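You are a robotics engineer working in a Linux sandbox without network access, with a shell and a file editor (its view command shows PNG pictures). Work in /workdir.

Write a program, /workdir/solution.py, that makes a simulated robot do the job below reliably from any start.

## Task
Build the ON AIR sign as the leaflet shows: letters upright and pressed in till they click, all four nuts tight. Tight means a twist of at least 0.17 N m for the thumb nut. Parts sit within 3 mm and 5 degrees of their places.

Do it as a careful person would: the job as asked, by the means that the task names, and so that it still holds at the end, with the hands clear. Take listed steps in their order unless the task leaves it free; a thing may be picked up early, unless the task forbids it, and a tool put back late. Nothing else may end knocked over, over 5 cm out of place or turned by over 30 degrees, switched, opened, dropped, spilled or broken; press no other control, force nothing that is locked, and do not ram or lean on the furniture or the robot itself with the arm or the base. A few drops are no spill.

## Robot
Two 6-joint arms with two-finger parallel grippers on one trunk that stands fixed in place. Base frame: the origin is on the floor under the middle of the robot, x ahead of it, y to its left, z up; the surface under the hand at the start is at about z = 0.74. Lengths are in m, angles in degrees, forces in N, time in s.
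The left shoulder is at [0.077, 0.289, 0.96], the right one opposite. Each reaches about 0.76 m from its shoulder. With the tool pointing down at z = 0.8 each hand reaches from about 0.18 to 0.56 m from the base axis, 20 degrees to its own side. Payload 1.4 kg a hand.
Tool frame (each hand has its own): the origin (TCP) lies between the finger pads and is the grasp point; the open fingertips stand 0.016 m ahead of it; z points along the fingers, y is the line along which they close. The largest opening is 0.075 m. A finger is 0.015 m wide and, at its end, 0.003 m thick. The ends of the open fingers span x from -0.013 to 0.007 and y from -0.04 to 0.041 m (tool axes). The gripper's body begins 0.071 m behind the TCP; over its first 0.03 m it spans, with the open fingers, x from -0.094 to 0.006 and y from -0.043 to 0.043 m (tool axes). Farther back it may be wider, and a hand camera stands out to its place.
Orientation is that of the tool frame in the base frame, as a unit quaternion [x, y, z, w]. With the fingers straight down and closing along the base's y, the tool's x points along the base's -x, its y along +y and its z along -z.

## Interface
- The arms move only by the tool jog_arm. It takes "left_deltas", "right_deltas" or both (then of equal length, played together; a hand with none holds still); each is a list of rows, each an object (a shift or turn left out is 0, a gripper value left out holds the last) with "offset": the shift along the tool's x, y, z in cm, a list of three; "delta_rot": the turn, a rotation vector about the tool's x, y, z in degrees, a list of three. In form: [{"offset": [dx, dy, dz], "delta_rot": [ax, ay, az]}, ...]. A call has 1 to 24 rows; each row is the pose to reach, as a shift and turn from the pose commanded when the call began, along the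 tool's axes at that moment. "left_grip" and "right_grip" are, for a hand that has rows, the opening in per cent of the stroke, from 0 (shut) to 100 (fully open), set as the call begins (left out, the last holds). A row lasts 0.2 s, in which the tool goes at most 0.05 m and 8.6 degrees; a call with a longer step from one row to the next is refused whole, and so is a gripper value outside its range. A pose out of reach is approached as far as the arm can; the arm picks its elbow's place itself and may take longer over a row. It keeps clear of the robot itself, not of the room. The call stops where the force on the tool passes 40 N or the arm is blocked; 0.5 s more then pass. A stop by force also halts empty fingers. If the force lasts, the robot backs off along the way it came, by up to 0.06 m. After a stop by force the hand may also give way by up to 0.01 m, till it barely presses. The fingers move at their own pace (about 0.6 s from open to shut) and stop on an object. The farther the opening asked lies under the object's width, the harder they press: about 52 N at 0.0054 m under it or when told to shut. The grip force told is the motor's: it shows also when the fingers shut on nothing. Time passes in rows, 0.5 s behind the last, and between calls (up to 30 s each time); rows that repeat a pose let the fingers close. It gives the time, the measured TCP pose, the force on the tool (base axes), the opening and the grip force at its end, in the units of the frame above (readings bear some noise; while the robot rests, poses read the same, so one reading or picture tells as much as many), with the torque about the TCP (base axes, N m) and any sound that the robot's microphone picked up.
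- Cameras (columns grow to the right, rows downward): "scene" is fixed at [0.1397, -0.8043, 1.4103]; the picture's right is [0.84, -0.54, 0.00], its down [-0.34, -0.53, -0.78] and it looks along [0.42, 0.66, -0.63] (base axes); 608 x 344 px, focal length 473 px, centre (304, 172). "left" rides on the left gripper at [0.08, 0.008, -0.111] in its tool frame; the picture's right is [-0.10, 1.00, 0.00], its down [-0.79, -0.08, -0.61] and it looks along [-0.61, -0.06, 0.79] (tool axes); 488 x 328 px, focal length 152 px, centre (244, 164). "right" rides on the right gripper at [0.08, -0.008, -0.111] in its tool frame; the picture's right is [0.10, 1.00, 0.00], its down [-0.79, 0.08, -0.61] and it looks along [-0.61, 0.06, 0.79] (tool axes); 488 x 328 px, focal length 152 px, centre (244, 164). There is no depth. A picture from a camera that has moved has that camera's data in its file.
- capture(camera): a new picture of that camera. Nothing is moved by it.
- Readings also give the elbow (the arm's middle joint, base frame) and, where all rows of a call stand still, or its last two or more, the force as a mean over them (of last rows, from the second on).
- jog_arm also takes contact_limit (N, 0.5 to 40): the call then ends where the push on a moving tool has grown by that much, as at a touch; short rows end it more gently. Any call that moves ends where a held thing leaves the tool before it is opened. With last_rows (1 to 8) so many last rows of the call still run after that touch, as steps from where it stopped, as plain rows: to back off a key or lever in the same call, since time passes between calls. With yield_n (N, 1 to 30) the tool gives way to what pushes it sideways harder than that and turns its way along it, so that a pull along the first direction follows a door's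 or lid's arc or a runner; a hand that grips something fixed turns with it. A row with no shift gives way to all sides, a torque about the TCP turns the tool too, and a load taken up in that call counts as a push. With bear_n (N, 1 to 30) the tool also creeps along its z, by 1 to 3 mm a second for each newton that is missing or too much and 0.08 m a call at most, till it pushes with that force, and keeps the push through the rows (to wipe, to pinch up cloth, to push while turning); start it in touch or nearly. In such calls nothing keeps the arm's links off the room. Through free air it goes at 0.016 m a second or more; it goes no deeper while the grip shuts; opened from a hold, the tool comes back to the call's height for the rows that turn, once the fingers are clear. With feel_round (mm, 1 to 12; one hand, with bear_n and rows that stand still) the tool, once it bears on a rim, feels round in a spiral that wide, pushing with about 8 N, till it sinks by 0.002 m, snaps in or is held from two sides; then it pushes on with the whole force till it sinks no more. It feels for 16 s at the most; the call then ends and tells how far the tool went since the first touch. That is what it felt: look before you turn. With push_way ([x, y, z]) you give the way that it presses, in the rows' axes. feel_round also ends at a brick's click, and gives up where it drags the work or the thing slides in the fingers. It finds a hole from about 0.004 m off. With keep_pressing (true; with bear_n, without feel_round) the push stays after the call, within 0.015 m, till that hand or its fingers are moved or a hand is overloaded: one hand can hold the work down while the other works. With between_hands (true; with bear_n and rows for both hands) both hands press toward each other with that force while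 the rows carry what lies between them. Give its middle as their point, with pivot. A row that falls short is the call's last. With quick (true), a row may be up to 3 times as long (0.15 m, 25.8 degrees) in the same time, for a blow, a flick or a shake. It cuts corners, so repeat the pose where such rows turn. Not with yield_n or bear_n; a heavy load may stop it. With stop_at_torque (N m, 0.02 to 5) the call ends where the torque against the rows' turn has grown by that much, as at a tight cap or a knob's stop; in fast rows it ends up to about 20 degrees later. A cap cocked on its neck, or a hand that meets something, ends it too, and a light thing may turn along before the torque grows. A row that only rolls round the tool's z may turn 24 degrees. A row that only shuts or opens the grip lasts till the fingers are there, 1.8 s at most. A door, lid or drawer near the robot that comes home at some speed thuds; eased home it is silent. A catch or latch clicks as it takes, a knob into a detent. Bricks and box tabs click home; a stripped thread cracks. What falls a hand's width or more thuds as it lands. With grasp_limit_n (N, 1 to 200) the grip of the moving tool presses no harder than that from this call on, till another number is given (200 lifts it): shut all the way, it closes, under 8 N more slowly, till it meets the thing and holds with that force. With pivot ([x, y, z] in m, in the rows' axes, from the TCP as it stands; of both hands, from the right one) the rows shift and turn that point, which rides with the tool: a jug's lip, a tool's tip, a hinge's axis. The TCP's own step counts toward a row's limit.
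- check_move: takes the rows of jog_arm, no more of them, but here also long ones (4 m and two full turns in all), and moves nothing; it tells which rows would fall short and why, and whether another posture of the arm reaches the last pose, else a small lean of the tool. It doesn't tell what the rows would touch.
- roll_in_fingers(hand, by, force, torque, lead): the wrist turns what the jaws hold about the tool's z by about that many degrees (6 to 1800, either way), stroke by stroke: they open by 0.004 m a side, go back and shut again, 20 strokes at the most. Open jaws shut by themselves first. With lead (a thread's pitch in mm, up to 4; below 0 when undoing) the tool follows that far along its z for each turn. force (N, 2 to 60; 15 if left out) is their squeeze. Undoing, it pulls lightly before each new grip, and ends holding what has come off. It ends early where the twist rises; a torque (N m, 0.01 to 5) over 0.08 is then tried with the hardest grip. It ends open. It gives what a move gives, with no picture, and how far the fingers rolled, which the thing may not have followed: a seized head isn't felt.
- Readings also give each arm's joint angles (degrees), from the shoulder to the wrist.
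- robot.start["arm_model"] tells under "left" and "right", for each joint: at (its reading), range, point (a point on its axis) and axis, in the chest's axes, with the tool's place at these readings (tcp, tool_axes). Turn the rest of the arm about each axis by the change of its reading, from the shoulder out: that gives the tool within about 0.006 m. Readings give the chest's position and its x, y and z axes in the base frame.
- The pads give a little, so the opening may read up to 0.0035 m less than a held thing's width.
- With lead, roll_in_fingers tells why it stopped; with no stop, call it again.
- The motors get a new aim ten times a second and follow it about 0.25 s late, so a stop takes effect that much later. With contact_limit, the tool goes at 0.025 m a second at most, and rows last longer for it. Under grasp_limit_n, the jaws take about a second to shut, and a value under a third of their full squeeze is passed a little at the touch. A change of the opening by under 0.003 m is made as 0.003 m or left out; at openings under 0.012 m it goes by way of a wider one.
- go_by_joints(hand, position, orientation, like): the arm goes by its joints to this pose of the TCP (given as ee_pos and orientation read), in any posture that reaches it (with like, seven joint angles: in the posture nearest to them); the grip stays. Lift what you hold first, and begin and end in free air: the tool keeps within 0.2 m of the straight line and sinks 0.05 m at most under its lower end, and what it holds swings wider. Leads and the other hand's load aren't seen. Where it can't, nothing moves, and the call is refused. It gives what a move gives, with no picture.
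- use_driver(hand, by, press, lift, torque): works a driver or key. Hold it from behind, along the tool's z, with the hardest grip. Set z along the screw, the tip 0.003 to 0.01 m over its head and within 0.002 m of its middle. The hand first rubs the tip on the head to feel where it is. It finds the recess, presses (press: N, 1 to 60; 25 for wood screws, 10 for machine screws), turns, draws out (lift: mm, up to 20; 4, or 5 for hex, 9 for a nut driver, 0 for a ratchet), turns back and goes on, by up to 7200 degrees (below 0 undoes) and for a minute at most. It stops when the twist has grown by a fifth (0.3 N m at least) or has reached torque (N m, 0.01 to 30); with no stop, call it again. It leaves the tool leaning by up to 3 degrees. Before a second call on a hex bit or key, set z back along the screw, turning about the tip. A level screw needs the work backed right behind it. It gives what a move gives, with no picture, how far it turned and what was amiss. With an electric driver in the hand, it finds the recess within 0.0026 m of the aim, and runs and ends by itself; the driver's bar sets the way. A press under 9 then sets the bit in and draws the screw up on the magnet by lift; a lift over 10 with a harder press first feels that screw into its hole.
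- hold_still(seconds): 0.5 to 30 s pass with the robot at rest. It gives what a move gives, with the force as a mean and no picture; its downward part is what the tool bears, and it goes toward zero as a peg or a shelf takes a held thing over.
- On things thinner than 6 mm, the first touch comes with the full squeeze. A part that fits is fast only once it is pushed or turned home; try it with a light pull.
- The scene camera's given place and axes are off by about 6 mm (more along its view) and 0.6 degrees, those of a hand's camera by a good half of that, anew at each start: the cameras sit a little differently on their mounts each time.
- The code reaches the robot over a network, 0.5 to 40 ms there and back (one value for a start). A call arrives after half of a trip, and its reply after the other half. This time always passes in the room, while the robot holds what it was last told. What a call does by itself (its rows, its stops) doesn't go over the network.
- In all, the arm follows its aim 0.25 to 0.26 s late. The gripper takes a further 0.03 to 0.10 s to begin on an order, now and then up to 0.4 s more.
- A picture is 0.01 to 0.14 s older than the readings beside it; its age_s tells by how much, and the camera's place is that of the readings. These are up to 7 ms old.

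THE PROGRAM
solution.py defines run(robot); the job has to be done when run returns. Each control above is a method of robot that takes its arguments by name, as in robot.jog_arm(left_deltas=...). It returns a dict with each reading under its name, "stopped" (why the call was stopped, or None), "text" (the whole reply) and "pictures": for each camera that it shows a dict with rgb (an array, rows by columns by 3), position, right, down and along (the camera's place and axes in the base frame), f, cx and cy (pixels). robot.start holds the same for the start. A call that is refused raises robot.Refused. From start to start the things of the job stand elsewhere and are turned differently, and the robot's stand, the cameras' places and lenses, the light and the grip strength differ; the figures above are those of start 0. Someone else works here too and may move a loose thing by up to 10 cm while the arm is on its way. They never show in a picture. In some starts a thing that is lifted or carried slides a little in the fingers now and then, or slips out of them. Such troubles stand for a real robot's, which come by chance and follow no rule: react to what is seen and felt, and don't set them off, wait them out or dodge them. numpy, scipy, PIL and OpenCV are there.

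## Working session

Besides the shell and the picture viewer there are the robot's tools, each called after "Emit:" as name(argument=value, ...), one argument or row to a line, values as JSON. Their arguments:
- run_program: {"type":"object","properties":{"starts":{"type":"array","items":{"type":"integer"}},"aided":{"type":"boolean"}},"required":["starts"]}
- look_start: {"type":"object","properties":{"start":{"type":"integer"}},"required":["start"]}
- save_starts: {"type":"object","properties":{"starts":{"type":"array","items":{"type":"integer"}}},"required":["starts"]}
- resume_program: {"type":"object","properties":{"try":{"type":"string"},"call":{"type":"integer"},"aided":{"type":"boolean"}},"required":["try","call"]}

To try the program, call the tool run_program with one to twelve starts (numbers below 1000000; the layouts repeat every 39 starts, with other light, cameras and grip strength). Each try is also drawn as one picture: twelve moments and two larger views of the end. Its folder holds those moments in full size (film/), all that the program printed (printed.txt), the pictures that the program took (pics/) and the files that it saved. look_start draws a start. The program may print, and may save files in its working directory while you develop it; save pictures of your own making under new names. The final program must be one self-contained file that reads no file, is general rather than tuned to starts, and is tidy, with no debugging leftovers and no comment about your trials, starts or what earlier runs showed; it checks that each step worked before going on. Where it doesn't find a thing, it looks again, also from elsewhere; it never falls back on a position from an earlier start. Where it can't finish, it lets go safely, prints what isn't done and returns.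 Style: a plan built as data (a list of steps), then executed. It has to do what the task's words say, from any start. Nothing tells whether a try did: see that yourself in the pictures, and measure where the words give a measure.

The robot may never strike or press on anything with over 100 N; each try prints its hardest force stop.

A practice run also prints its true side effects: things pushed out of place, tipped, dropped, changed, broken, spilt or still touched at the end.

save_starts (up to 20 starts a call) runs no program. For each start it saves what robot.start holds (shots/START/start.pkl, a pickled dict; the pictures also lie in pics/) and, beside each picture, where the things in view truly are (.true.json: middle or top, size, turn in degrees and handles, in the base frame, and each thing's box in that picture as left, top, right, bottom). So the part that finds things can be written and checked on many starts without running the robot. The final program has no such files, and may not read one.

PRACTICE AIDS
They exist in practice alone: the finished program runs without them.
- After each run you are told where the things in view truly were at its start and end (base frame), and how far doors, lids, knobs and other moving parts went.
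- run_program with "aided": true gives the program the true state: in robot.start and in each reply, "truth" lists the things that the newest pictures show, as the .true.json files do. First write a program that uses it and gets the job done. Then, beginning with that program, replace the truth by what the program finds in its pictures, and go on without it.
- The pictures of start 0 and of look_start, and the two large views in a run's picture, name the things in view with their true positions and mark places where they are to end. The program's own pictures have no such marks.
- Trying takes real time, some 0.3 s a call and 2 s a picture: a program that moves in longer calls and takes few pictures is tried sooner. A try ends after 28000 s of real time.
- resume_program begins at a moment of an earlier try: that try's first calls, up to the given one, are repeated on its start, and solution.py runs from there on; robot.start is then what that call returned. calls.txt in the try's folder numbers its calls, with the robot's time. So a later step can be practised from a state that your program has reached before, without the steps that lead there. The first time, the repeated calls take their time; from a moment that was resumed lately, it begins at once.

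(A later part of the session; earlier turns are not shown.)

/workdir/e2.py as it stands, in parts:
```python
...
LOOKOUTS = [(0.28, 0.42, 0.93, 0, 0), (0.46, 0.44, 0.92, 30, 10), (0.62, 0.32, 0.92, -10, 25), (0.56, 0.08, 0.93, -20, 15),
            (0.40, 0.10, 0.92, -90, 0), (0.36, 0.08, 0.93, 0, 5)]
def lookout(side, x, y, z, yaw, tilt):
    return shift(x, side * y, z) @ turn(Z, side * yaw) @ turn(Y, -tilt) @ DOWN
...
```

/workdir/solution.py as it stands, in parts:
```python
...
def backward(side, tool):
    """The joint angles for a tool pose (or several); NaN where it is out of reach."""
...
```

```bash
cd /workdir && cat src/c_arm.py src/d_bench.py src/e_route.py
```

```text
# ---------------------------------------------------------------------------------------------
# An arm: its true pose, and moves that allow for the friction in its joints
# ---------------------------------------------------------------------------------------------

# How an arm differs from its readings: the joints' offsets, their give per N m of the arm's own weight,
# the slack in the base joint, and the misplacement of the arm's foot and of the tool.
OFFSET, GIVE, SLACK, FOOT, TOOL = slice(0, 6), slice(6, 12), 12, slice(13, 19), slice(19, 25)
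FAULT_MEAN = np.r_[np.zeros(6), 0, 0.08, 0.05, 0.8, 0.8, 0, 0.1, 0.01, 0, -0.004, 0, -1.0, 0, np.zeros(6)]
FAULT_SIGMA = np.r_[1, 1, 1, 2.5, 1.5, 2.5, 1e-3, 0.06, 0.06, 0.6, 0.8, 1e-3, 0.06,
                    0.008, 0.008, 0.008, 0.7, 1.0, 0.1, 4e-4, 4e-4, 4e-4, 0.2, 0.2, 0.2]
LAG = np.array([0.11, 0.7, 0.45, 0.38, 0.18, 0.22])
STIFFNESS = np.radians([80.0, 80, 80, 10, 10, 10])
ROW_SHIFT, ROW_TURN, ROWS = 0.044, 7.5, 24


class Arm:
    def __init__(self, robot, name):
        self.robot, self.name, self.side = robot, name, SIDES[name]
        self.fault = FAULT_MEAN.copy()
        self.mount = camera_mount(self.side)
        self.lead = np.zeros(6)
        self.lag = LAG.copy()
        self.slack = 0.0
        self.note(robot.start)

    def note(self, reply):
        """Takes in the readings of a reply."""
        reading = frame(Rotation.from_quat(reply[self.name + "_orientation"]).as_matrix(), reply[self.name + "_ee_pos"])
        self.joints = backward(self.side, reading)
        self.opening = reply[self.name + "_gripper_width"]
        self.force = np.array(reply.get(self.name + "_mean force", reply[self.name + "_wrist_force"]))
        self.reply = reply
        return reply

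    def true_pose(self, joints, fault=None, slack=None):
        """Where the tool is when the joints read so."""
        fault = self.fault if fault is None else fault
        bent = joints + fault[OFFSET] + fault[GIVE] * gravity_load(self.side, joints)
        bent[..., 0] -= fault[SLACK] * (self.slack if slack is None else slack)
        foot = shift(*foot_of(self.side))
        return foot @ small_motion(fault[FOOT]) @ inverse(foot) @ forward(self.side, bent)[0] @ small_motion(fault[TOOL])

    @property
    def tool(self):
        return self.true_pose(self.joints)

    def joints_for(self, tool, slack=0.0):
        """The readings at which the tool truly has a pose (or each of several)."""
        foot = shift(*foot_of(self.side))
        ideal = foot @ inverse(foot @ small_motion(self.fault[FOOT])) @ tool @ inverse(small_motion(self.fault[TOOL]))
        bent = backward(self.side, ideal)
        joints = bent - self.fault[OFFSET]
        for _ in range(2):
            joints = bent - self.fault[OFFSET] - self.fault[GIVE] * gravity_load(self.side, joints)
        joints[..., 0] += self.fault[SLACK] * slack
        return joints

    def jacobian(self):
        """The tool's shift and turn (base axes, radians) per radian of each joint."""
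        poses = forward(self.side, self.joints + np.vstack([np.zeros(6), 0.01 * np.eye(6)]))[0]
        turns = Rotation.from_matrix(poses[1:, :3, :3] @ poses[0, :3, :3].T).as_rotvec()
        return np.c_[place_of(poses[1:]) - place_of(poses[0]), turns].T / np.radians(0.01)

    def send(self, aims, opening=None, pace=1.0, rest=1, **options):
        """Moves the joints' aims through these values; tells whether they were all reached."""
        aim, rows = self.joints + self.lead, []
        for target in aims:
            start = rows[-1] if rows else aim
            probe = forward(self.side, np.linspace(start, target, 9))[0]
            steps = as_step(inverse(probe[:-1]) @ probe[1:])
            count = 8 * max(norm(steps[:, :3]).max() / ROW_SHIFT, norm(steps[:, 3:]).max() / ROW_TURN) / pace
            rows += list(np.linspace(start, target, int(count) + 2)[1:])
        rows += [rows[-1]] * rest
        if opening is not None:
            options[self.name + "_grip"] = float(np.clip(100 * opening / STROKE, 0, 100))
        for first in range(0, len(rows), ROWS):
            batch = np.array(rows[first:first + ROWS])
            steps = as_step(inverse(forward(self.side, aim)[0]) @ forward(self.side, batch)[0])
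            options[self.name + "_deltas"] = [{"offset": list(100 * s[:3]), "delta_rot": list(s[3:])} for s in steps]
            reply = self.note(self.robot.jog_arm(**options))
            if reply["stopped"] or "out of reach" in reply["text"]:
                self.lead = np.zeros(6)
                return False
            aim = batch[-1]
        self.lead = aim - self.joints
        return True

    def follow(self, path, **options):
        """Moves the joints through these readings, each aim leading by what its joint will lag."""
        start, last, lead, aims = self.joints, self.joints, self.lead, []
        for joints in path:
            moves = np.abs(joints - last) > 0.012
            lead = np.where(moves, np.sign(joints - last) * self.lag, lead)
            self.slack = np.clip(self.slack + (joints[0] - last[0]) / 0.1, -1, 1) if moves[0] else self.slack
            aims += [last + lead] * bool(not aims and moves.any()) + [np.where(moves, joints, last) + lead]
            last = np.where(moves, joints, last)
        before = self.lead
        done = self.send(aims, **options)
        if hasattr(self, "trace"): self.trace.append((start, last, before, lead, self.joints, self.lead))
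        return done

    def picture(self):
        return self.aim_view(View(self.robot.capture(camera=self.name)["pictures"][self.name], self.tool @ self.mount,
                                  self.tool, self.opening, self.joints, self.slack))

    def aim_view(self, view):
        """Gives a view of this arm the pose that the calibration now tells."""
        view.tool = self.true_pose(view.joints, slack=view.slack)
        view.camera = view.tool @ self.mount
        return view

    def learn_mount(self, views):
        """Finds the camera's true place on the hand from the fingers in its pictures."""
        covariance = spread(0.003, 0.3)
        for view in views + views[:1]:
            fit = fit_fingers(self.aim_view(view), covariance + spread(3e-4, 0.01))
            if fit.agreed.min() >= 8:
                self.mount = inverse(fit.pose) @ view.camera
                covariance = inverse(inverse(covariance) + fit.information)


class Calibration:
    """A Kalman filter over both arms' faults and the case's x, y and yaw, fed with views of the case."""
    JITTER = spread(3e-4, 0.07)

    def __init__(self, arms):
        self.arms = arms
        self.state = np.r_[np.tile(FAULT_MEAN, len(arms)), np.zeros(3)]
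        self.covariance = np.diag(np.r_[np.tile(FAULT_SIGMA, len(arms)), 1, 1, 100] ** 2)
        self.probes = np.r_[np.tile(FAULT_SIGMA, len(arms)), 1e-3, 1e-3, 0.1] * 0.01

    @staticmethod
    def case_at(state):
        return shift(*state[-3:-1], TABLE) @ turn(Z, state[-1])

    @property
    def case(self):
        return self.case_at(self.state)

    def fault_of(self, arm, state):
        return state[:-3].reshape(len(self.arms), -1)[self.arms.index(arm)]

    def loosen_case(self, distance, degrees, pose=None):
        """Allows for the case having been moved, to about a pose if one is given."""
        self.covariance[-3:, -3:] += np.diag([distance, distance, degrees]) ** 2
        if pose is not None:
            self.state[-3:] = *place_of(pose)[:2], yaw_of(pose)

    def predict(self, arm, view, state):
        """The case in the tool's frame, its slopes by the state, and its scatter from the arm's jitter."""
        def seen(at):
            return inverse(arm.true_pose(view.joints, self.fault_of(arm, at), view.slack)) @ self.case_at(at)

        case = seen(state)
        slopes = as_step(inverse(case) @ np.array([seen(state + probe) for probe in np.diag(self.probes)])).T / self.probes
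        lever = as_step(inverse(case) @ np.array([small_motion(step) for step in 1e-4 * np.eye(6)]) @ case).T / 1e-4
        return case, slopes, lever @ self.JITTER @ lever.T

    def doubt(self, arm, view):
        """The covariance of the case's pose in a view."""
        _, slopes, jitter = self.predict(arm, view, self.state)
        return slopes @ self.covariance @ slopes.T + jitter

    def update(self, arm, view, fit):
        """Learns from the case as fitted in a view, and brings the view's pose up to date."""
        measured, state = inverse(view.tool) @ fit.pose, self.state
        for _ in range(3):
            case, slopes, jitter = self.predict(arm, view, state)
            scatter = slopes @ self.covariance @ slopes.T + jitter + 2 * inverse(fit.information + 1e-3 * np.eye(6))
            gain = self.covariance @ slopes.T @ inverse(scatter)
            state = self.state + gain @ (as_step(inverse(case) @ measured) + slopes @ (state - self.state))
        self.state, self.covariance = state, self.covariance - gain @ scatter @ gain.T
        for each in self.arms:
            each.fault = self.fault_of(each, state)
        return arm.aim_view(view).tool @ measured


# ---------------------------------------------------------------------------------------------
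# What is known of the table, kept up to date from the pictures
# ---------------------------------------------------------------------------------------------

def shape_of(kind):
    """The corners of a box round a part."""
    if kind in RINGS:
        ring = RINGS[kind]
        return box_corners((-ring.radius, -ring.radius, 0), (ring.radius, ring.radius, ring.height))
    return COVER if kind == "cover" else TILE * (1, 1, 1.35)


@dataclass(eq=False)
class Part:
    """A loose part on the table, the sharpness of the view that told its pose, and how often it was seen."""
    kind: str
    pose: np.ndarray
    sharpness: float
    sightings: int = 1


class Bench:
    def __init__(self, arms):
        self.calibration = Calibration(arms)
        self.case = None
        self.stand = None
        self.cover_in_stand = True
        self.loose = []
        self.fitted = []
        self.bare = None

    @property
    def letters(self):
        return [kind for kind, _ in self.fitted if kind in POCKETS]

    def fixtures(self):
        """Case, studs, fitted parts and stand, each as a pose and the corners of a box."""
        stud = box_corners((-STUD_RADIUS, -STUD_RADIUS, 0), (STUD_RADIUS, STUD_RADIUS, STUD_TOP))
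        things = [(self.case, CASE)] + [(self.case @ shift(*xy), stud) for xy in STUDS]
        things += [(self.case @ seat, shape_of(kind)) for kind, seat in self.fitted]
        return things + [(self.stand, STAND)] * (self.stand is not None)

    def obstacles(self, but=None):
        things = self.fixtures() + [(part.pose, shape_of(part.kind)) for part in self.loose if part is not but]
        if self.cover_in_stand and self.stand is not None and but != "cover":
            things.append((self.stand @ COVER_IN_STAND, COVER))
        return things

    def see_case(self, arm, view, hiding=()):
        """Fits the case where a view shows enough of it, and tells whether it did."""
        covered = any(kind == "cover" for kind, _ in self.fitted)
        others = list(hiding) + [carry(self.case @ seat, shape_of(kind)) for kind, seat in self.fitted if kind in RINGS]
        doubt = self.calibration.doubt(arm, view) * 4 + spread((0.002, 0.002, 3e-4), (0.05, 0.05, 0.5))
        reaches = (12, 8, 5, 3, 2, 1.5) if doubt[:3, :3].trace() > 0.008 ** 2 else (5, 3, 2, 1.5)
        fit = fit_case(view, self.calibration.case, doubt, self.letters, others, reaches)
        if fit.seen[1:].sum() < 14 or view.sharpness(place_of(fit.pose)) < 0.15:
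            return False
        if fit.share(slice(1, None)) < (0.5 if covered else 0.7):
            fit = find_case(view, 0.1, self.letters) if fit.seen[1:].sum() > 24 else None
            if fit is None:
                return False
        if flat_gap(fit.pose, self.calibration.case) > 0.001 + 2 * np.sqrt(doubt[:2, :2].trace()):
            self.calibration.loosen_case(0.05, 20, fit.pose)
        self.calibration.update(arm, view, fit)
        self.case = self.calibration.case
        return True

    def see_parts(self, view, hiding=()):
        """Notes the loose parts in a view, and forgets those that it plainly does not show."""
        shapes = list(hiding) + [carry(*thing) for thing in self.fixtures()]
        clear = view.hiding(shapes)
        found = find_tiles(view, [letter for letter in POCKETS if letter not in self.letters], clear)
        tiles = found + [(part.kind, part.pose) for part in self.loose if part.kind in POCKETS and
                         part.kind not in dict(found)]
        clear_of_tiles = view.hiding(shapes + [carry(pose, TILE) for _, pose in tiles])
        found += [ring for kind in RINGS for ring in find_rings(view, kind, clear_of_tiles)]
        unseen = list(self.loose)
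        for kind, pose in found:
            sharpness = view.sharpness(place_of(pose))
            twins = [part for part in unseen if part.kind == kind and flat_gap(part.pose, pose) < 0.016]
            if not twins:
                self.loose.append(Part(kind, pose, sharpness))
                continue
            part = min(twins, key=lambda twin: flat_gap(twin.pose, pose))
            unseen.remove(part)
            part.sightings += 1
            if sharpness > 0.7 * part.sharpness or sharpness > 0.5:
                part.pose, part.sharpness = pose, sharpness
        veiled = shapes + [carry(self.stand @ COVER_IN_STAND, COVER)] * self.cover_in_stand if self.stand is not None else shapes
        clear = view.hiding(veiled)
        for part in unseen:
            plain = view.sees(view.project(carry(part.pose, shape_of(part.kind))), clear, 8).all()
            if plain and view.sharpness(place_of(part.pose)) > min(0.4, max(0.27, part.sharpness)):
                part.sightings = min(part.sightings - 1, 1) if view.sharpness(place_of(part.pose)) < 0.6 else 0
        self.loose = [part for part in self.loose if part.sightings > 0]

    def see_stand(self, views):
        """Fits the cover in its stand, after a search if it is not where it was."""
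        for search in (False, True):
            pose = find_stand(views) if search else self.stand
            if pose is None:
                continue
            covariance, agreed, seen = spread((0.012, 3e-4, 0.006), (0.2, 2, 0.1)), 0, 0
            for view in views:
                hiding = [carry(self.case, CASE), carry(pose, STAND)]
                fit = fit_cover(view, pose @ COVER_IN_STAND, covariance + spread(3e-4, 0.05), hiding, (5, 3, 2, 1.5))
                if fit.agreed.sum() >= 15 and fit.share() > 0.4:
                    stand = fit.pose @ inverse(COVER_IN_STAND)
                    pose = shift(*place_of(fit.pose)[:2], TABLE) @ turn(Z, yaw_of(stand))
                    covariance = inverse(inverse(covariance) + 0.1 * fit.information)
                    agreed += fit.agreed.sum()
            if agreed >= 25:
                self.stand = pose
                return True
        return False

    def see_table(self, views):
        """Maps where these views show bare table."""
        plans = [Plan(view, TABLE, 0.005) for view in views]
        bare = np.zeros(plans[0].seen.shape, bool)
        for plan in plans:
            rgb = plan.draw(plan.view.rgb)
            bare |= plan.seen & (rgb.min(axis=2) > 0.62) & (np.ptp(rgb, axis=2) < 0.1)
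        room = ndimage.distance_transform_edt(np.pad(bare, 1))[1:-1, 1:-1] * plans[0].cell
        self.bare = [plans[0].pose(index) for index in 4 * np.argwhere(room[::4, ::4] > 0.04)]


# ---------------------------------------------------------------------------------------------
# Keeping the arms clear of things, and choosing how to hold a part
# ---------------------------------------------------------------------------------------------

def finger_balls():
    """Balls (x, y, z, radius) over a finger, with y counted outward from its gripping face."""
    balls = []
    for z, thickness in ((16, 3), (9, 3.6), (1, 5), (-8, 7.5), (-18, 10), (-30, 15), (-44, 21), (-58, 25)):
        back = -4.5 - 0.9 * (16 - z)
        for x in np.linspace(back, 6, min(int((6 - back) / 9) + 2, 6)):
            balls += [(x, y, z, 1.5 + 0.05 * (16 - z)) for y in (0, 3 + (thickness - 3) * ((x - back) / (6 - back)) ** 0.5)]
    return np.array(balls) / 1000


FINGER_BALLS = finger_balls()
HAND_BALLS = np.array([(x, y, z, 12) for x in (-88, -66, -44, -22, 0) for y in (-36, -12, 12, 36) for z in (-76, -94)] +
                      [(-44, 0, z, 36) for z in (-115, -140, -166)] +
                      [(10, 0, -125, 16), (35, 0, -122, 16), (58, 0, -120, 16), (85, 0, -117, 27)]) / 1000
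SLAB = (shift(), box_corners((-0.2, -0.45, 0.80), (0.165, 0.45, 0.86)))


def arm_balls(arm, joints, opening):
    """Balls over the fingers, the hand and the links at each of several postures, as centres and radii."""
    tool = arm.true_pose(joints)
    ideal, links = forward(arm.side, joints)
    shoulder, elbow, pitch, yaw = np.moveaxis(carry(tool @ inverse(ideal), links), 1, 0)
    motor = np.cross(pitch - yaw, turn(Z, -arm.side * joints[:, 0])[:, :3, 1])
    hand = np.vstack([np.c_[on_finger(FINGER_BALLS[:, :3], sign, opening), FINGER_BALLS[:, 3]] for sign in (-1, 1)] + [HAND_BALLS])
    limbs = [yaw - 0.55 * motor] + [pitch + share * (elbow - pitch) for share in (0, 0.2, 0.4, 0.6, 0.8, 1)]
    centres = np.concatenate([carry(tool, hand[:, :3]), np.stack(limbs, axis=1)], axis=1)
    return centres, np.r_[hand[:, 3], np.full(len(limbs), 0.04)], np.linspace(shoulder, elbow, 6, axis=1)


def clearance(arm, joints, opening, obstacles, other, load=None):
    """The least gap at each posture between the arm (with the points of its load, in the tool frame) and
    the table, the obstacles and the rest of the robot. Gaps over 0.02 m are not told apart."""
    centres, radii, upper_arm = arm_balls(arm, joints, opening)
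    hand, bulky = radii < 0.04, radii > 0.015
    neighbour, sizes, _ = arm_balls(other, other.joints[None], other.opening)
    gaps = np.minimum((norm(centres[:, bulky, None] - neighbour[0]) - radii[bulky, None] - sizes).min(axis=(1, 2)) - 0.01,
                      (norm(centres[:, bulky & hand, None] - upper_arm[:, None]).min(axis=2) - radii[bulky & hand]).min(axis=1) - 0.05)
    if load is not None:
        centres, radii = np.concatenate([centres, carry(arm.true_pose(joints), load)], axis=1), np.r_[radii, np.zeros(len(load))]
    lowest = centres[..., 2] - radii
    gaps = np.minimum(gaps, lowest.min(axis=1) - TABLE).clip(max=0.02)
    for pose, corners in obstacles + [SLAB]:
        low, high = carry(pose, corners).min(axis=0) - 0.02, carry(pose, corners).max(axis=0) + 0.02
        rows, columns = np.nonzero((lowest < high[2]) & (centres[..., 0] + radii > low[0]) & (centres[..., 0] - radii < high[0]))
        local = carry(inverse(pose), centres[rows, columns])
        outside = np.maximum(corners[0] - local, local - corners[-1])
        np.minimum.at(gaps, rows, norm(outside.clip(0)) + outside.max(axis=1).clip(max=0) - radii[columns])
    return gaps


def surface_points(corners, spacing=0.012):
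    """Points over a box."""
    axes = [np.linspace(a, b, int((b - a) / spacing) + 2) for a, b in zip(corners[0], corners[-1])]
    return np.array(list(itertools.product(*axes)))


@dataclass(frozen=True, eq=False)
class Hold:
    """A way to hold a part: the tool's pose in the part's frame, and the part's width between the fingers."""
    pose: np.ndarray
    width: float
    pitch: float


def holds_of(kind):
    tips = FINGER_BALLS[FINGER_BALLS[:, 1] == 0, :3]
    lift = {"sleeve": 0.005, "nut": 0.0035}.get(kind, 0.006)
    sides = [(0, 2 * RINGS[kind].radius)] if kind in RINGS else [(0, 0.052), (180, 0.052), (90, 0.042), (270, 0.042)]
    holds = []
    for (yaw, width), pitch in itertools.product(sides, (0, -5, 5, -10, 10, -17, 17, -25, 25, -33, 33, -40, 40, -47, 47)):
        pose = turn(Z, yaw) @ turn(Y, -pitch) @ DOWN @ shift(z=-0.011)
        holds.append(Hold(shift(z=lift - carry(pose, tips)[:, 2].min()) @ pose, width, pitch))
    return holds


def twins_of(kind):
    """The turns that leave a part looking the same."""
    return turn(Z, np.arange(0, 360, 10 if kind in RINGS else 180 if kind in SAME_UPSIDE_DOWN else 360))


def strain(joints):
    """How awkward postures are; infinite where they cannot be taken."""
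    room = joint_room(joints)
    cost = np.clip(10 - room, 0, 10) * 0.3 + np.clip(45 - joints[..., 2], 0, 30) * 0.1
    return np.where(room > 2, cost, np.inf)
```

```bash
cd /workdir && cat e2.py build.py dbg.py lay.py mont.py c0.py; python3 lay.py | head -60
```

```text
import pickle,time
np.set_printoptions(precision=2,suppress=True,linewidth=200)
LOOKOUTS = [(0.28, 0.42, 0.93, 0, 0), (0.46, 0.44, 0.92, 30, 10), (0.62, 0.32, 0.92, -10, 25), (0.56, 0.08, 0.93, -20, 15),
            (0.40, 0.10, 0.92, -90, 0), (0.36, 0.08, 0.93, 0, 5)]
def lookout(side, x, y, z, yaw, tilt):
    return shift(x, side * y, z) @ turn(Z, side * yaw) @ turn(Y, -tilt) @ DOWN
def run(robot):
    arms=[Arm(robot,n) for n in SIDES];log=[]
    pic=lambda a:(a.name,robot.capture(camera=a.name)['pictures'][a.name],a.joints,a.slack,a.opening)
    for a in arms: a.follow([a.joints_for(lookout(a.side,*LOOKOUTS[0]))])
    for a in arms:
        for L in LOOKOUTS:
            ok=a.follow([a.joints_for(lookout(a.side,*L))]);log.append(pic(a))
            if not ok: print(L,a.reply['text'][:200])
        a.follow([a.joints_for(lookout(a.side,*LOOKOUTS[0]))])
    pickle.dump((robot.start,log),open('log.pkl','wb'))
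import glob,sys
src=''.join(open(f).read() for f in sorted(glob.glob('/workdir/src/*.py')))
open('/workdir/core.py','w').write(src)
if len(sys.argv)>1:
    open('/workdir/solution.py','w').write(src+(''.join('\n\n'+open(f).read() for f in sys.argv[1:]) if sys.argv[1]!='final' else ''))
import numpy as np, cv2, pickle
from PIL import Image
np.set_printoptions(precision=2,suppress=True,linewidth=200)
def overlay(core,view,pose,groups,reach=1.5,scale=4,crop=None,gamma=.7):
    im=cv2.resize((np.clip(view.rgb*.8,0,1)**gamma*255).astype(np.uint8),None,fx=scale,fy=scale,interpolation=cv2.INTER_CUBIC)
    allp=[]
    for m in groups:
        P,n,t,f=core.measure(view,pose,m,reach)
        if not len(P): continue
        u=view.project(core.carry(pose,P));e=t-(u*n).sum(1);allp.append(u)
        for a,b,ee,ff in zip(u,n,e,f):
            c=(0,255,0) if ff and abs(ee)<.8 else (255,0,0) if ff else (255,0,255)
            p=(a+.5)*scale-.5;cv2.circle(im,tuple(np.rint(p).astype(int)),1,c,-1)
    if crop and allp:
        c=(np.vstack(allp).min(0)+np.vstack(allp).max(0))/2*scale;im=cv2.getRectSubPix(im,crop,tuple(np.rint(c)))
    return im
def sheet(ims,cols,out='/workdir/v/a.png'):
    h=max(i.shape[0] for i in ims);w=max(i.shape[1] for i in ims);W=np.zeros((h*((len(ims)+cols-1)//cols),w*cols,3),np.uint8)
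    for k,i in enumerate(ims): W[k//cols*h:k//cols*h+i.shape[0],k%cols*w:k%cols*w+i.shape[1]]=i
    Image.fromarray(W).save(out)
def spy(core):
    f=core.fit_pose;last={}
    def g(view,marks_at,start,cov,reaches=(4,2,1.5)):
        r=f(view,marks_at,start,cov,reaches);last.update(view=view,fit=r,groups=marks_at(r.pose,reaches[-1]));return r
    core.fit_pose=g
    return lambda **k: overlay(core,last['view'],last['fit'].pose,last['groups'],**k)
def campose(core,p): return core.frame(np.array([p['right'],p['down'],p['along']]).T,p['position'])
import json,numpy as np
def layout(s):
    T={}
    for c in ['scene','left','right']:
        for t in json.load(open(f'/workdir/shots/{s}/pics/000_{c}.true.json'))['things']:
            T[(t['name'],tuple(t['centre']))]=t
    by={}
    for (n,c),t in T.items(): by.setdefault(n,[]).append(t)
    return by
if __name__=='__main__':
  B={'L':np.array([.06,.3]),'R':np.array([.06,-.3])}
  def rr(p): return np.linalg.norm(np.array(p[:2])-B['L']),np.linalg.norm(np.array(p[:2])-B['R'])
  f=lambda p:'%2.0f/%2.0f'%tuple(100*x for x in rr(p))
  m=lambda p:'%2.0f%s'%(100*min(rr(p)),'LR'[int(np.argmin(rr(p)))])
  for s in range(39):
    by=layout(s);c=by['sign case'][0];a=np.radians(c['yaw']);u=np.array([np.cos(a),np.sin(a)]);v=np.array([-u[1],u[0]]);C=np.array(c['centre'][:2])
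    print('%2d'%s,'%4.0f'%c['yaw'],'pock',' '.join(f(C+u*x) for x in[-.117,-.067,.017,.067,.117]),'| stud',' '.join(m(C+u*x+v*y) for x in[-.163,.163] for y in[-.038,.038]),'| tile',' '.join(m(by[k+' letter tile'][0]['centre']) for k in['red','orange','yellow','green','blue']),'| slv',' '.join(m(t['centre']) for t in by['spacer sleeve']),'| nut',' '.join(m(t['centre']) for t in by['thumb nut']),'| cov',f(by['clear cover'][0]['centre']))
import sys
from PIL import Image, ImageDraw
def mont(files,out,cols=2,scale=2,crop=None):
    ims=[]
    for f in files:
        im=Image.open(f).convert('RGB')
        if crop: im=im.crop(crop)
        im=im.resize((int(im.width*scale),int(im.height*scale)),Image.BICUBIC); ImageDraw.Draw(im).text((4,4),f.split('/')[-1],fill='yellow'); ims.append(im)
    w=max(i.width for i in ims);h=max(i.height for i in ims)
    W=Image.new('RGB',(w*cols,h*((len(ims)+cols-1)//cols)))
    for i,im in enumerate(ims): W.paste(im,((i%cols)*w,(i//cols)*h))
    W.save(out)
if __name__=='__main__':
    crop=tuple(map(int,sys.argv[4].split(','))) if sys.argv[4]!='-' else None
    mont(sys.argv[5:],sys.argv[1],int(sys.argv[2]),float(sys.argv[3]),crop)
from core import *;import lay,kin
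np.set_printoptions(precision=2,suppress=True,linewidth=200)
q=np.array([20,30,90,70,70,40.])
for h,s in SIDES.items():
    T,_=forward(s,q);p,R=kin.fk(h,q);print(abs(T-frame(R,p)).max(),abs(backward(s,T)-q).max())
for s in range(39):
    by=lay.layout(s);c=by['sign case'][0];v=by['clear cover'][0]
    C=shift(*c['centre'][:2],TABLE)@turn(Z,wrapped(c['yaw']+90,180)-90);V=shift(*v['centre'][:2],.802)@turn(Z,v['yaw'])@turn(X,90)
    out=[]
    for h,sd in SIDES.items():
        best=None
        for off in np.arange(-.12,.121,.02):
          for al in np.arange(-35,36,5):
            for fl in (0,180):
              G=shift(off,.049)@turn(Z,al)@turn(X,90)@turn(Z,fl)   # z into the plate (-y), y normal
              for be in [0,3,6,9,12,15,20]:
                P=V@shift(0,.049)@turn(X,be)@shift(0,-.049)@G
                if joint_room(backward(sd,P))>2 and backward(sd,P)[2]>24 and joint_room(backward(sd,shift(-.01,0,.03)@P))>2: break
              else: continue
              for up in (0,180):
                Q=C@shift(0,0,.05)@turn(Z,180)@turn(Y,up)@G
                qq=backward(sd,Q)
                if joint_room(qq)<2: continue
                T,L=forward(sd,qq);pts=np.vstack([L[2:],carry(T,[(-.044,0,-.12),(.08,0,-.111),(-.08,0,-.08)])])
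                gap=(pts[:,0]-.165-.04)[(abs(pts[:,1])<.49)&(pts[:,2]<.9)].min() if ((abs(pts[:,1])<.49)&(pts[:,2]<.9)).any() else 1
                cost=be+abs(off)*50+abs(al)*.05+max(0,-gap)*1000
                if best is None or cost<best[0]: best=(cost,off,al,fl,up,be,gap)
        out.append('%s cost %.0f off %.2f al %d fl %d up %d be %d gap %.3f'%(h[0],*best) if best else h[0]+' none')
    print(s,'case %.2f %.2f %.0f cover %.2f %.2f %.0f'%(*c['centre'][:2],c['yaw'],*v['centre'][:2],v['yaw']),' | '.join(out))
 0  -88 pock 53/55 56/52 62/49 65/47 69/46 | stud 47L 54L 42R 50R | tile 43L 32L 43L 56L 37L | slv 31R 35R 46R 29R | nut 46R 36R 69R 55R | cov 67/61
 1   91 pock 47/41 43/45 38/51 35/55 33/59 | stud 42R 36R 36L 29L | tile 31L 47L 25L 54L 52L | slv 57R 37R 64R 21R | nut 55R 24R 46R 34R | cov 47/61
 2  -91 pock 41/44 45/40 51/35 55/32 59/31 | stud 35L 41L 26R 33R | tile 41L 21L 40L 29L 23L | slv 33L 23R 24R 34R | nut 31R 41R 56L 25R | cov 57/45
 3  -91 pock 42/54 45/50 50/45 53/42 57/39 | stud 37L 44L 34R 41R | tile 30L 52L 32L 36L 29L | slv 17R 36L 26R 42R | nut 59L 38R 32R 45R | cov 55/55
 4  -90 pock 34/56 36/52 41/45 44/42 48/39 | stud 29L 36L 33R 39R | tile 27L 23L 55L 37L 21L | slv 53R 28R 53R 43R | nut 42R 58R 25R 33R | cov 50/53
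 5  -87 pock 39/44 43/41 50/36 54/33 59/32 | stud 33L 39L 27R 35R | tile 31R 52L 53R 25L 23L | slv 14R 18R 21R 50R | nut 29R 34R 24R 43R | cov 56/47
 6   90 pock 63/41 59/43 53/46 50/49 47/52 | stud 44R 36R 48L 41L | tile 61L 41L 32L 41L 30L | slv 51R 35R 65R 53R | nut 48R 39R 54R 66R | cov 64/68
 7  -90 pock 40/60 42/56 47/50 50/47 53/44 | stud 35L 43L 39R 46R | tile 33L 25L 64L 32L 46L | slv 43R 40R 37R 43R | nut 53R 30R 23R 34R | cov 59/60
 8  -90 pock 43/48 46/45 52/40 56/37 60/36 | stud 37L 44L 31R 38R | tile 50L 28L 36L 59L 38L | slv 46R 35R 53R 31R | nut 23R 30R 21R 32R | cov 54/55
 9  -90 pock 47/47 51/44 57/40 61/38 65/37 | stud 42L 48L 33R 40R | tile 54L 35L 37R 28L 47L | slv 47R 26R 39R 27R | nut 36R 58R 26R 49R | cov 70/54
10  -90 pock 44/58 46/55 51/49 54/47 58/44 | stud 39L 46L 39R 46R | tile 26L 24L 75L 40R 35L | slv 23R 32R 37R 28R | nut 60R 26R 47R 39R | cov 58/59
11 -107 pock 44/46 46/42 51/35 54/31 57/28 | stud 38L 46L 22R 29R | tile 31L 28L 35L 57L 42L | slv 54R 44R 24R 46R | nut 30R 31R 53R 45R | cov 57/52
12   88 pock 57/33 53/35 47/40 43/43 40/47 | stud 35R 28R 41L 35L | tile 29L 43L 54L 24L 36L | slv 40R 25R 19R 39R | nut 26R 21R 18R 34R | cov 60/50
13  -90 pock 54/56 57/53 62/49 66/48 70/47 | stud 49L 55L 42R 50R | tile 34L 71L 44R 38L 47L | slv 51R 38R 34R 36R | nut 34R 50R 70R 37R | cov 71/60
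14  -91 pock 51/52 54/49 59/45 63/43 66/42 | stud 45L 52L 38R 45R | tile 45L 39L 35L 26L 36R | slv 48R 24R 60R 44R | nut 27R 63R 57R 31R | cov 63/61
15  -92 pock 43/52 46/48 51/43 55/40 58/38 | stud 37L 44L 33R 40R | tile 33L 60L 21L 47L 27L | slv 34R 40R 51R 47R | nut 46R 33R 37R 29R | cov 57/58
16  -89 pock 39/56 41/53 46/47 50/44 54/41 | stud 34L 41L 36R 43R | tile 22L 41L 26L 37L 58L | slv 34R 37R 32L 42R | nut 35R 34R 27R 23R | cov 58/57
17  -90 pock 44/67 46/63 49/57 51/54 54/52 | stud 40L 48L 46R 53R | tile 37L 51L 40L 66L 37L | slv 35R 61R 44R 53R | nut 32R 37R 68L 46R | cov 58/67
18  -85 pock 40/50 44/47 50/42 54/40 58/38 | stud 35L 41L 33R 41R | tile 24L 36R 51L 23L 46L | slv 42R 26R 21R 38R | nut 59R 31R 25R 51R | cov 62/54
19  -92 pock 42/62 44/59 48/53 50/49 54/46 | stud 38L 45L 41R 47R | tile 41L 47L 26L 51L 27L | slv 33L 31R 35R 30L | nut 44R 64R 43R 47R | cov 61/61
20  -83 pock 50/54 53/52 59/49 63/47 67/46 | stud 44L 50L 42R 50R | tile 29L 39R 56L 39L 34L | slv 47R 64R 32R 30R | nut 38R 41R 33R 49R | cov 69/65
21  -90 pock 48/66 50/63 53/57 56/55 59/52 | stud 43L 51L 47R 54R | tile 38L 58L 41L 46L 33L | slv 48R 32R 61R 43R | nut 47R 37R 41R 46R | cov 64/69
22  -86 pock 36/56 39/52 44/46 48/43 51/41 | stud 31L 38L 35R 42R | tile 56L 65L 45L 30L 28L | slv 54R 20R 32R 27R | nut 27R 40R 52R 56R | cov 55/54
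23   89 pock 60/41 56/43 51/47 48/50 45/53 | stud 43R 35R 46L 39L | tile 36L 45L 48L 60L 31L | slv 55R 38R 28R 48R | nut 52R 38R 27R 34R | cov 64/60
24   73 pock 41/34 38/39 34/47 32/51 32/56 | stud 32R 28R 35L 28L | tile 26L 52L 54L 34L 14L | slv 38R 25R 34R 24R | nut 39R 50R 47R 48R | cov 51/52
25   92 pock 66/41 62/42 56/45 52/47 49/50 | stud 44R 36R 49L 43L | tile 48L 44L 70R 40L 35L | slv 34R 57R 34R 64R | nut 52R 36R 64L 52R | cov 66/59
26  -90 pock 53/55 56/52 61/48 65/46 68/45 | stud 47L 54L 41R 48R | tile 36L 43L 56L 37L 53L | slv 39R 43R 44R 62R | nut 37R 57R 58R 33R | cov 69/62
27  -90 pock 40/46 43/43 49/37 53/35 58/33 | stud 34L 40L 28R 35R | tile 34L 55L 34L 22L 25L | slv 46R 24R 36R 21R | nut 20R 29R 48R 34R | cov 54/53
28  -94 pock 48/44 51/41 57/36 61/34 65/33 | stud 42L 48L 29R 36R | tile 20L 27R 35L 41L 27L | slv 52R 55R 26R 41R | nut 53R 44R 26R 20R | cov 58/54
29  -90 pock 39/54 42/50 47/45 50/42 54/39 | stud 34L 41L 34R 41R | tile 28L 59L 20L 32L 57L | slv 31R 33R 26R 27R | nut 27R 51R 41R 23R | cov 52/61
30  -87 pock 43/60 46/56 50/51 54/49 57/46 | stud 38L 45L 41R 48R | tile 32L 37R 66L 38L 67L | slv 43R 49R 48R 29R | nut 29R 25R 53R 59R | cov 59/60
31  -87 pock 38/45 41/42 48/37 52/34 56/32 | stud 32L 38L 27R 35R | tile 26L 20L 50L 39L 42L | slv 30R 26R 45R 17R | nut 30R 25R 56R 15R | cov 55/51
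32  -93 pock 42/42 46/38 52/33 56/31 61/29 | stud 36L 42L 24R 32R | tile 46L 55R 26L 32L 34L | slv 23R 34R 51R 15R | nut 14R 28R 32R 26R | cov 66/44
33  -98 pock 47/61 49/58 52/51 54/48 57/45 | stud 43L 50L 40R 46R | tile 46L 58L 31L 56L 48L | slv 58R 60R 32R 51R | nut 27R 50R 45R 36R | cov 63/66
34   81 pock 45/40 43/44 39/51 37/56 36/60 | stud 40R 34R 39L 32L | tile 57L 49L 58L 24L 26L | slv 27R 33R 19R 43R | nut 41R 52R 57R 29R | cov 52/57
35  -91 pock 40/44 43/41 50/35 54/33 58/31 | stud 34L 40L 26R 33R | tile 48L 54L 46L 42L 54L | slv 46R 40R 52R 42R | nut 51R 56R 42R 30R | cov 70/62
36  -98 pock 50/38 53/35 60/30 64/29 68/28 | stud 38R 44R 24R 32R | tile 40L 23L 55L 35L 46L | slv 44R 44R 24R 50R | nut 49R 39R 48R 31R | cov 60/48
37  -88 pock 48/53 51/50 57/46 60/44 64/43 | stud 42L 49L 38R 46R | tile 31L 32L 50L 36R 38L | slv 35R 54R 32R 50R | nut 30R 59R 45R 48R | cov 69/57
38  -90 pock 49/51 52/48 57/44 61/42 65/40 | stud 43L 49L 36R 43R | tile 38L 61L 30L 44L 29R | slv 34R 22R 45R 45R | nut 35R 28R 29R 47R | cov 68/59
```

View /workdir/start0/pics/000_scene.png

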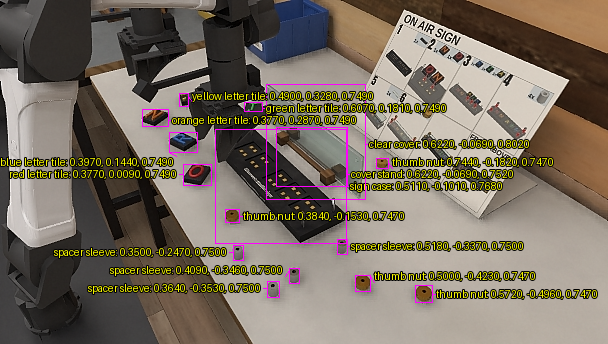

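```bash
cd /workdir && sed -i 's/(0.62, 0.32, 0.92, -10, 25), (0.56, 0.08, 0.93, -20, 15)/(0.58, 0.32, 0.92, -10, 30), (0.52, 0.10, 0.93, -20, 20)/' e2.py && python3 build.py e2.py && python3 - <<'E'
from solution import *
for L in LOOKOUTS:
    print(L, backward(1,lookout(1,*L)))
E
```

```text
(0.28, 0.42, 0.93, 0, 0) [-24.44   5.07 110.75  64.19  90.   -24.44]
(0.46, 0.44, 0.92, 30, 10) [-19.64  35.51  70.66  64.    91.79  10.2 ]
(0.58, 0.32, 0.92, -10, 30) [ -3.35  39.61  67.08  43.99  83.37 -11.61]
(0.52, 0.1, 0.93, -20, 20) [23.61 46.07 51.39 62.58 91.23  3.39]
(0.4, 0.1, 0.92, -90, 0) [ 35.67  33.83  74.25  71.92  90.   -54.33]
(0.36, 0.08, 0.93, 0, 5) [33.74 26.9  81.9  67.04 92.77 33.64]
```

Emit:
run_program(
  starts=[0,10,13,25,24,35],
)

```text
start 0: the program ran to its end; ended at 39 s after 28 calls; force stops 0; side effects: none; picture: runs/016_start0/film.png
truly, at the start (base frame, m): sign case middle [0.511, -0.101, 0.768], turned -88.0 degrees; spacer sleeve middle [0.364, -0.353, 0.75], turned 102.0 degrees; spacer sleeve middle [0.409, -0.346, 0.75], turned -139.0 degrees; spacer sleeve middle [0.518, -0.337, 0.75], turned -12.0 degrees; spacer sleeve middle [0.35, -0.247, 0.75], turned 31.0 degrees; clear cover middle [0.622, -0.069, 0.802], turned -88.0 degrees; red letter tile middle [0.377, 0.009, 0.749], turned 132.0 degrees; orange letter tile middle [0.377, 0.287, 0.749], turned -61.0 degrees; yellow letter tile middle [0.49, 0.328, 0.749], turned -103.0 degrees; green letter tile middle [0.607, 0.181, 0.749], turned -35.0 degrees; blue letter tile middle [0.397, 0.144, 0.749], turned 21.0 degrees; thumb nut middle [0.5, -0.423, 0.747], turned 72.0 degrees; thumb nut middle [0.384, -0.153, 0.747], turned 109.0 degrees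; thumb nut middle [0.744, -0.182, 0.747], turned 35.0 degrees; thumb nut middle [0.572, -0.496, 0.747], turned -41.0 degrees; cover stand middle [0.622, -0.069, 0.752], turned -88.0 degrees
truly, at the end (base frame, m): sign case middle [0.511, -0.101, 0.768], turned -88.0 degrees; spacer sleeve middle [0.364, -0.353, 0.75], turned 102.0 degrees; spacer sleeve middle [0.409, -0.346, 0.75], turned -139.0 degrees; spacer sleeve middle [0.518, -0.337, 0.75], turned -12.0 degrees; spacer sleeve middle [0.35, -0.247, 0.75], turned 31.0 degrees; clear cover middle [0.622, -0.069, 0.802], turned -88.0 degrees; red letter tile middle [0.377, 0.009, 0.749], turned 132.0 degrees; orange letter tile middle [0.377, 0.287, 0.749], turned -61.0 degrees; yellow letter tile middle [0.49, 0.328, 0.749], turned -103.0 degrees; green letter tile middle [0.607, 0.181, 0.749], turned -35.0 degrees; blue letter tile middle [0.397, 0.144, 0.749], turned 21.0 degrees; thumb nut middle [0.5, -0.423, 0.747], turned 72.0 degrees; thumb nut middle [0.384, -0.153, 0.747], turned 109.0 degrees; thumb nut middle [0.744, -0.182, 0.747], turned 35.0 degrees; thumb nut middle [0.572, -0.496, 0.747], turned -41.0 degrees

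start 10: the program ran to its end; ended at 38 s after 28 calls; force stops 0; side effects: none; picture: runs/016_start10/film.png
truly, at the start (base frame, m): sign case middle [0.461, 0.003, 0.768], turned -90.0 degrees; spacer sleeve middle [0.27, -0.216, 0.75], turned 38.0 degrees; spacer sleeve middle [0.307, -0.101, 0.75], turned 123.0 degrees; spacer sleeve middle [0.419, -0.367, 0.75], turned -140.0 degrees; spacer sleeve middle [0.329, -0.211, 0.75], turned -134.0 degrees; clear cover middle [0.565, 0.013, 0.802], turned -87.0 degrees; red letter tile middle [0.307, 0.221, 0.749], turned 64.0 degrees; orange letter tile middle [0.298, 0.357, 0.749], turned -18.0 degrees; yellow letter tile middle [0.785, 0.125, 0.749], turned 101.0 degrees; green letter tile middle [0.323, -0.002, 0.749], turned 140.0 degrees; blue letter tile middle [0.376, 0.449, 0.749], turned 40.0 degrees; thumb nut middle [0.63, -0.114, 0.747], turned -2.0 degrees; thumb nut middle [0.318, -0.266, 0.747], turned 125.0 degrees; thumb nut middle [0.513, -0.425, 0.747], turned -43.0 degrees; thumb nut middle [0.453, -0.268, 0.747], turned 10.0 degrees; cover stand middle [0.565, 0.013, 0.752], turned -87.0 degrees
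truly, at the end (base frame, m): sign case middle [0.461, 0.003, 0.768], turned -90.0 degrees; spacer sleeve middle [0.27, -0.216, 0.75], turned 38.0 degrees; spacer sleeve middle [0.307, -0.101, 0.75], turned 123.0 degrees; spacer sleeve middle [0.419, -0.367, 0.75], turned -140.0 degrees; spacer sleeve middle [0.329, -0.211, 0.75], turned -134.0 degrees; clear cover middle [0.565, 0.013, 0.802], turned -87.0 degrees; red letter tile middle [0.307, 0.221, 0.749], turned 64.0 degrees; orange letter tile middle [0.298, 0.357, 0.749], turned -18.0 degrees; yellow letter tile middle [0.785, 0.125, 0.749], turned 101.0 degrees; green letter tile middle [0.323, -0.002, 0.749], turned 140.0 degrees; blue letter tile middle [0.376, 0.449, 0.749], turned 40.0 degrees; thumb nut middle [0.63, -0.114, 0.747], turned -2.0 degrees; thumb nut middle [0.318, -0.266, 0.747], turned 125.0 degrees; thumb nut middle [0.513, -0.425, 0.747], turned -43.0 degrees; thumb nut middle [0.453, -0.268, 0.747], turned 10.0 degrees

start 13: the program ran to its end; ended at 39 s after 28 calls; force stops 0; side effects: none; picture: runs/016_start13/film.png
truly, at the start (base frame, m): sign case middle [0.521, -0.105, 0.768], turned -90.0 degrees; spacer sleeve middle [0.515, -0.525, 0.75], turned -71.0 degrees; spacer sleeve middle [0.362, -0.525, 0.75], turned -145.0 degrees; spacer sleeve middle [0.373, -0.162, 0.75], turned 170.0 degrees; spacer sleeve middle [0.416, -0.24, 0.75], turned 140.0 degrees; clear cover middle [0.634, -0.113, 0.802], turned -91.0 degrees; red letter tile middle [0.345, 0.118, 0.749], turned 7.0 degrees; orange letter tile middle [0.717, 0.037, 0.749], turned 107.0 degrees; yellow letter tile middle [0.405, -0.035, 0.749], turned -7.0 degrees; green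 letter tile middle [0.43, 0.209, 0.749], turned 60.0 degrees; blue letter tile middle [0.526, 0.214, 0.749], turned -34.0 degrees; thumb nut middle [0.4, -0.337, 0.747], turned 6.0 degrees; thumb nut middle [0.547, -0.413, 0.747], turned -32.0 degrees; thumb nut middle [0.718, -0.06, 0.747], turned 52.0 degrees; thumb nut middle [0.414, -0.395, 0.747], turned -136.0 degrees; cover stand middle [0.634, -0.113, 0.752], turned -91.0 degrees
truly, at the end (base frame, m): sign case middle [0.521, -0.105, 0.768], turned -90.0 degrees; spacer sleeve middle [0.515, -0.525, 0.75], turned -71.0 degrees; spacer sleeve middle [0.362, -0.525, 0.75], turned -145.0 degrees; spacer sleeve middle [0.373, -0.162, 0.75], turned 170.0 degrees; spacer sleeve middle [0.416, -0.24, 0.75], turned 140.0 degrees; clear cover middle [0.634, -0.113, 0.802], turned -91.0 degrees; red letter tile middle [0.345, 0.118, 0.749], turned 7.0 degrees; orange letter tile middle [0.717, 0.037, 0.749], turned 107.0 degrees; yellow letter tile middle [0.405, -0.035, 0.749], turned -7.0 degrees; green letter tile middle [0.43, 0.209, 0.749], turned 60.0 degrees; blue letter tile middle [0.526, 0.214, 0.749], turned -34.0 degrees; thumb nut middle [0.4, -0.337, 0.747], turned 6.0 degrees; thumb nut middle [0.547, -0.413, 0.747], turned -32.0 degrees; thumb nut middle [0.718, -0.06, 0.747], turned 52.0 degrees; thumb nut middle [0.414, -0.395, 0.747], turned -136.0 degrees

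start 25: the program ran to its end; ended at 37 s after 28 calls; force stops 0; side effects: none; picture: runs/016_start25/film.png
truly, at the start (base frame, m): sign case middle [0.456, -0.107, 0.768], turned 92.0 degrees; spacer sleeve middle [0.357, -0.139, 0.75], turned -7.0 degrees; spacer sleeve middle [0.613, -0.438, 0.75], turned -97.0 degrees; spacer sleeve middle [0.362, -0.445, 0.75], turned 135.0 degrees; spacer sleeve middle [0.701, -0.292, 0.75], turned -170.0 degrees; clear cover middle [0.6, -0.074, 0.802], turned -88.0 degrees; red letter tile middle [0.544, 0.291, 0.749], turned 133.0 degrees; orange letter tile middle [0.49, 0.207, 0.749], turned 2.0 degrees; yellow letter tile middle [0.71, -0.033, 0.749], turned -30.0 degrees; green letter tile middle [0.343, 0.024, 0.749], turned -48.0 degrees; blue letter tile middle [0.375, 0.144, 0.749], turned -111.0 degrees; thumb nut middle [0.559, -0.462, 0.747], turned -110.0 degrees; thumb nut middle [0.404, -0.4, 0.747], turned 125.0 degrees; thumb nut middle [0.67, 0.1, 0.747], turned 154.0 degrees; thumb nut middle [0.569, -0.395, 0.747], turned -92.0 degrees; cover stand middle [0.6, -0.074, 0.752], turned -88.0 degrees
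truly, at the end (base frame, m): sign case middle [0.456, -0.107, 0.768], turned 92.0 degrees; spacer sleeve middle [0.357, -0.139, 0.75], turned -7.0 degrees; spacer sleeve middle [0.613, -0.438, 0.75], turned -97.0 degrees; spacer sleeve middle [0.362, -0.445, 0.75], turned 135.0 degrees; spacer sleeve middle [0.701, -0.292, 0.75], turned -170.0 degrees; clear cover middle [0.6, -0.074, 0.802], turned -88.0 degrees; red letter tile middle [0.544, 0.291, 0.749], turned 133.0 degrees; orange letter tile middle [0.49, 0.207, 0.749], turned 2.0 degrees; yellow letter tile middle [0.71, -0.033, 0.749], turned -30.0 degrees; green letter tile middle [0.343, 0.024, 0.749], turned -48.0 degrees; blue letter tile middle [0.375, 0.144, 0.749], turned -111.0 degrees; thumb nut middle [0.559, -0.462, 0.747], turned -110.0 degrees; thumb nut middle [0.404, -0.4, 0.747], turned 125.0 degrees; thumb nut middle [0.67, 0.1, 0.747], turned 154.0 degrees; thumb nut middle [0.569, -0.395, 0.747], turned -92.0 degrees

start 24: the program ran to its end; ended at 37 s after 28 calls; force stops 0; side effects: none; picture: runs/016_start24/film.png
truly, at the start (base frame, m): sign case middle [0.318, 0.069, 0.768], turned 73.0 degrees; spacer sleeve middle [0.441, -0.266, 0.75], turned -24.0 degrees; spacer sleeve middle [0.274, -0.434, 0.75], turned 8.0 degrees; spacer sleeve middle [0.367, -0.161, 0.75], turned 85.0 degrees; spacer sleeve middle [0.291, -0.254, 0.75], turned 25.0 degrees; clear cover middle [0.478, 0.006, 0.802], turned -90.0 degrees; red letter tile middle [0.317, 0.339, 0.749], turned 53.0 degrees; orange letter tile middle [0.562, 0.178, 0.749], turned 122.0 degrees; yellow letter tile middle [0.601, 0.278, 0.749], turned 160.0 degrees; green letter tile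 middle [0.396, 0.331, 0.749], turned 15.0 degrees; blue letter tile middle [0.204, 0.309, 0.749], turned -115.0 degrees; thumb nut middle [0.422, -0.445, 0.747], turned -17.0 degrees; thumb nut middle [0.538, -0.151, 0.747], turned 164.0 degrees; thumb nut middle [0.531, -0.259, 0.747], turned -69.0 degrees; thumb nut middle [0.533, -0.196, 0.747], turned 1.0 degrees; cover stand middle [0.478, 0.006, 0.752], turned -90.0 degrees
truly, at the end (base frame, m): sign case middle [0.318, 0.069, 0.768], turned 73.0 degrees; spacer sleeve middle [0.441, -0.266, 0.75], turned -24.0 degrees; spacer sleeve middle [0.274, -0.434, 0.75], turned 8.0 degrees; spacer sleeve middle [0.367, -0.161, 0.75], turned 85.0 degrees; spacer sleeve middle [0.291, -0.254, 0.75], turned 25.0 degrees; clear cover middle [0.478, 0.006, 0.802], turned -90.0 degrees; red letter tile middle [0.317, 0.339, 0.749], turned 53.0 degrees; orange letter tile middle [0.562, 0.178, 0.749], turned 122.0 degrees; yellow letter tile middle [0.601, 0.278, 0.749], turned 160.0 degrees; green letter tile middle [0.396, 0.331, 0.749], turned 15.0 degrees; blue letter tile middle [0.204, 0.309, 0.749], turned -115.0 degrees; thumb nut middle [0.422, -0.445, 0.747], turned -17.0 degrees; thumb nut middle [0.538, -0.151, 0.747], turned 164.0 degrees; thumb nut middle [0.531, -0.259, 0.747], turned -69.0 degrees; thumb nut middle [0.533, -0.196, 0.747], turned 1.0 degrees

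start 35: the program ran to its end; ended at 37 s after 28 calls; force stops 0; side effects: none; picture: runs/016_start35/film.png
truly, at the start (base frame, m): sign case middle [0.352, -0.083, 0.768], turned -91.0 degrees; spacer sleeve middle [0.472, -0.097, 0.75], turned 65.0 degrees; spacer sleeve middle [0.45, -0.374, 0.75], turned -83.0 degrees; spacer sleeve middle [0.557, -0.16, 0.75], turned 122.0 degrees; spacer sleeve middle [0.477, -0.267, 0.75], turned 133.0 degrees; clear cover middle [0.641, -0.096, 0.802], turned -101.0 degrees; red letter tile middle [0.539, 0.339, 0.749], turned -99.0 degrees; orange letter tile middle [0.519, 0.008, 0.749], turned 109.0 degrees; yellow letter tile middle [0.486, 0.123, 0.749], turned -105.0 degrees; green letter tile middle [0.474, 0.237, 0.749], turned -28.0 degrees; blue letter tile middle [0.575, 0.141, 0.749], turned 146.0 degrees; thumb nut middle [0.523, -0.095, 0.747], turned 161.0 degrees; thumb nut middle [0.623, -0.319, 0.747], turned -3.0 degrees; thumb nut middle [0.472, -0.214, 0.747], turned 158.0 degrees; thumb nut middle [0.346, -0.388, 0.747], turned 55.0 degrees
truly, at the end (base frame, m): sign case middle [0.352, -0.083, 0.768], turned -91.0 degrees; spacer sleeve middle [0.472, -0.097, 0.75], turned 65.0 degrees; spacer sleeve middle [0.45, -0.374, 0.75], turned -83.0 degrees; spacer sleeve middle [0.557, -0.16, 0.75], turned 122.0 degrees; spacer sleeve middle [0.477, -0.267, 0.75], turned 133.0 degrees; clear cover middle [0.641, -0.096, 0.802], turned -101.0 degrees; red letter tile middle [0.539, 0.339, 0.749], turned -99.0 degrees; orange letter tile middle [0.519, 0.008, 0.749], turned 109.0 degrees; yellow letter tile middle [0.486, 0.123, 0.749], turned -105.0 degrees; green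 letter tile middle [0.474, 0.237, 0.749], turned -28.0 degrees; blue letter tile middle [0.575, 0.141, 0.749], turned 146.0 degrees; thumb nut middle [0.523, -0.095, 0.747], turned 161.0 degrees; thumb nut middle [0.623, -0.319, 0.747], turned -3.0 degrees; thumb nut middle [0.472, -0.214, 0.747], turned 158.0 degrees; thumb nut middle [0.346, -0.388, 0.747], turned 55.0 degrees
```

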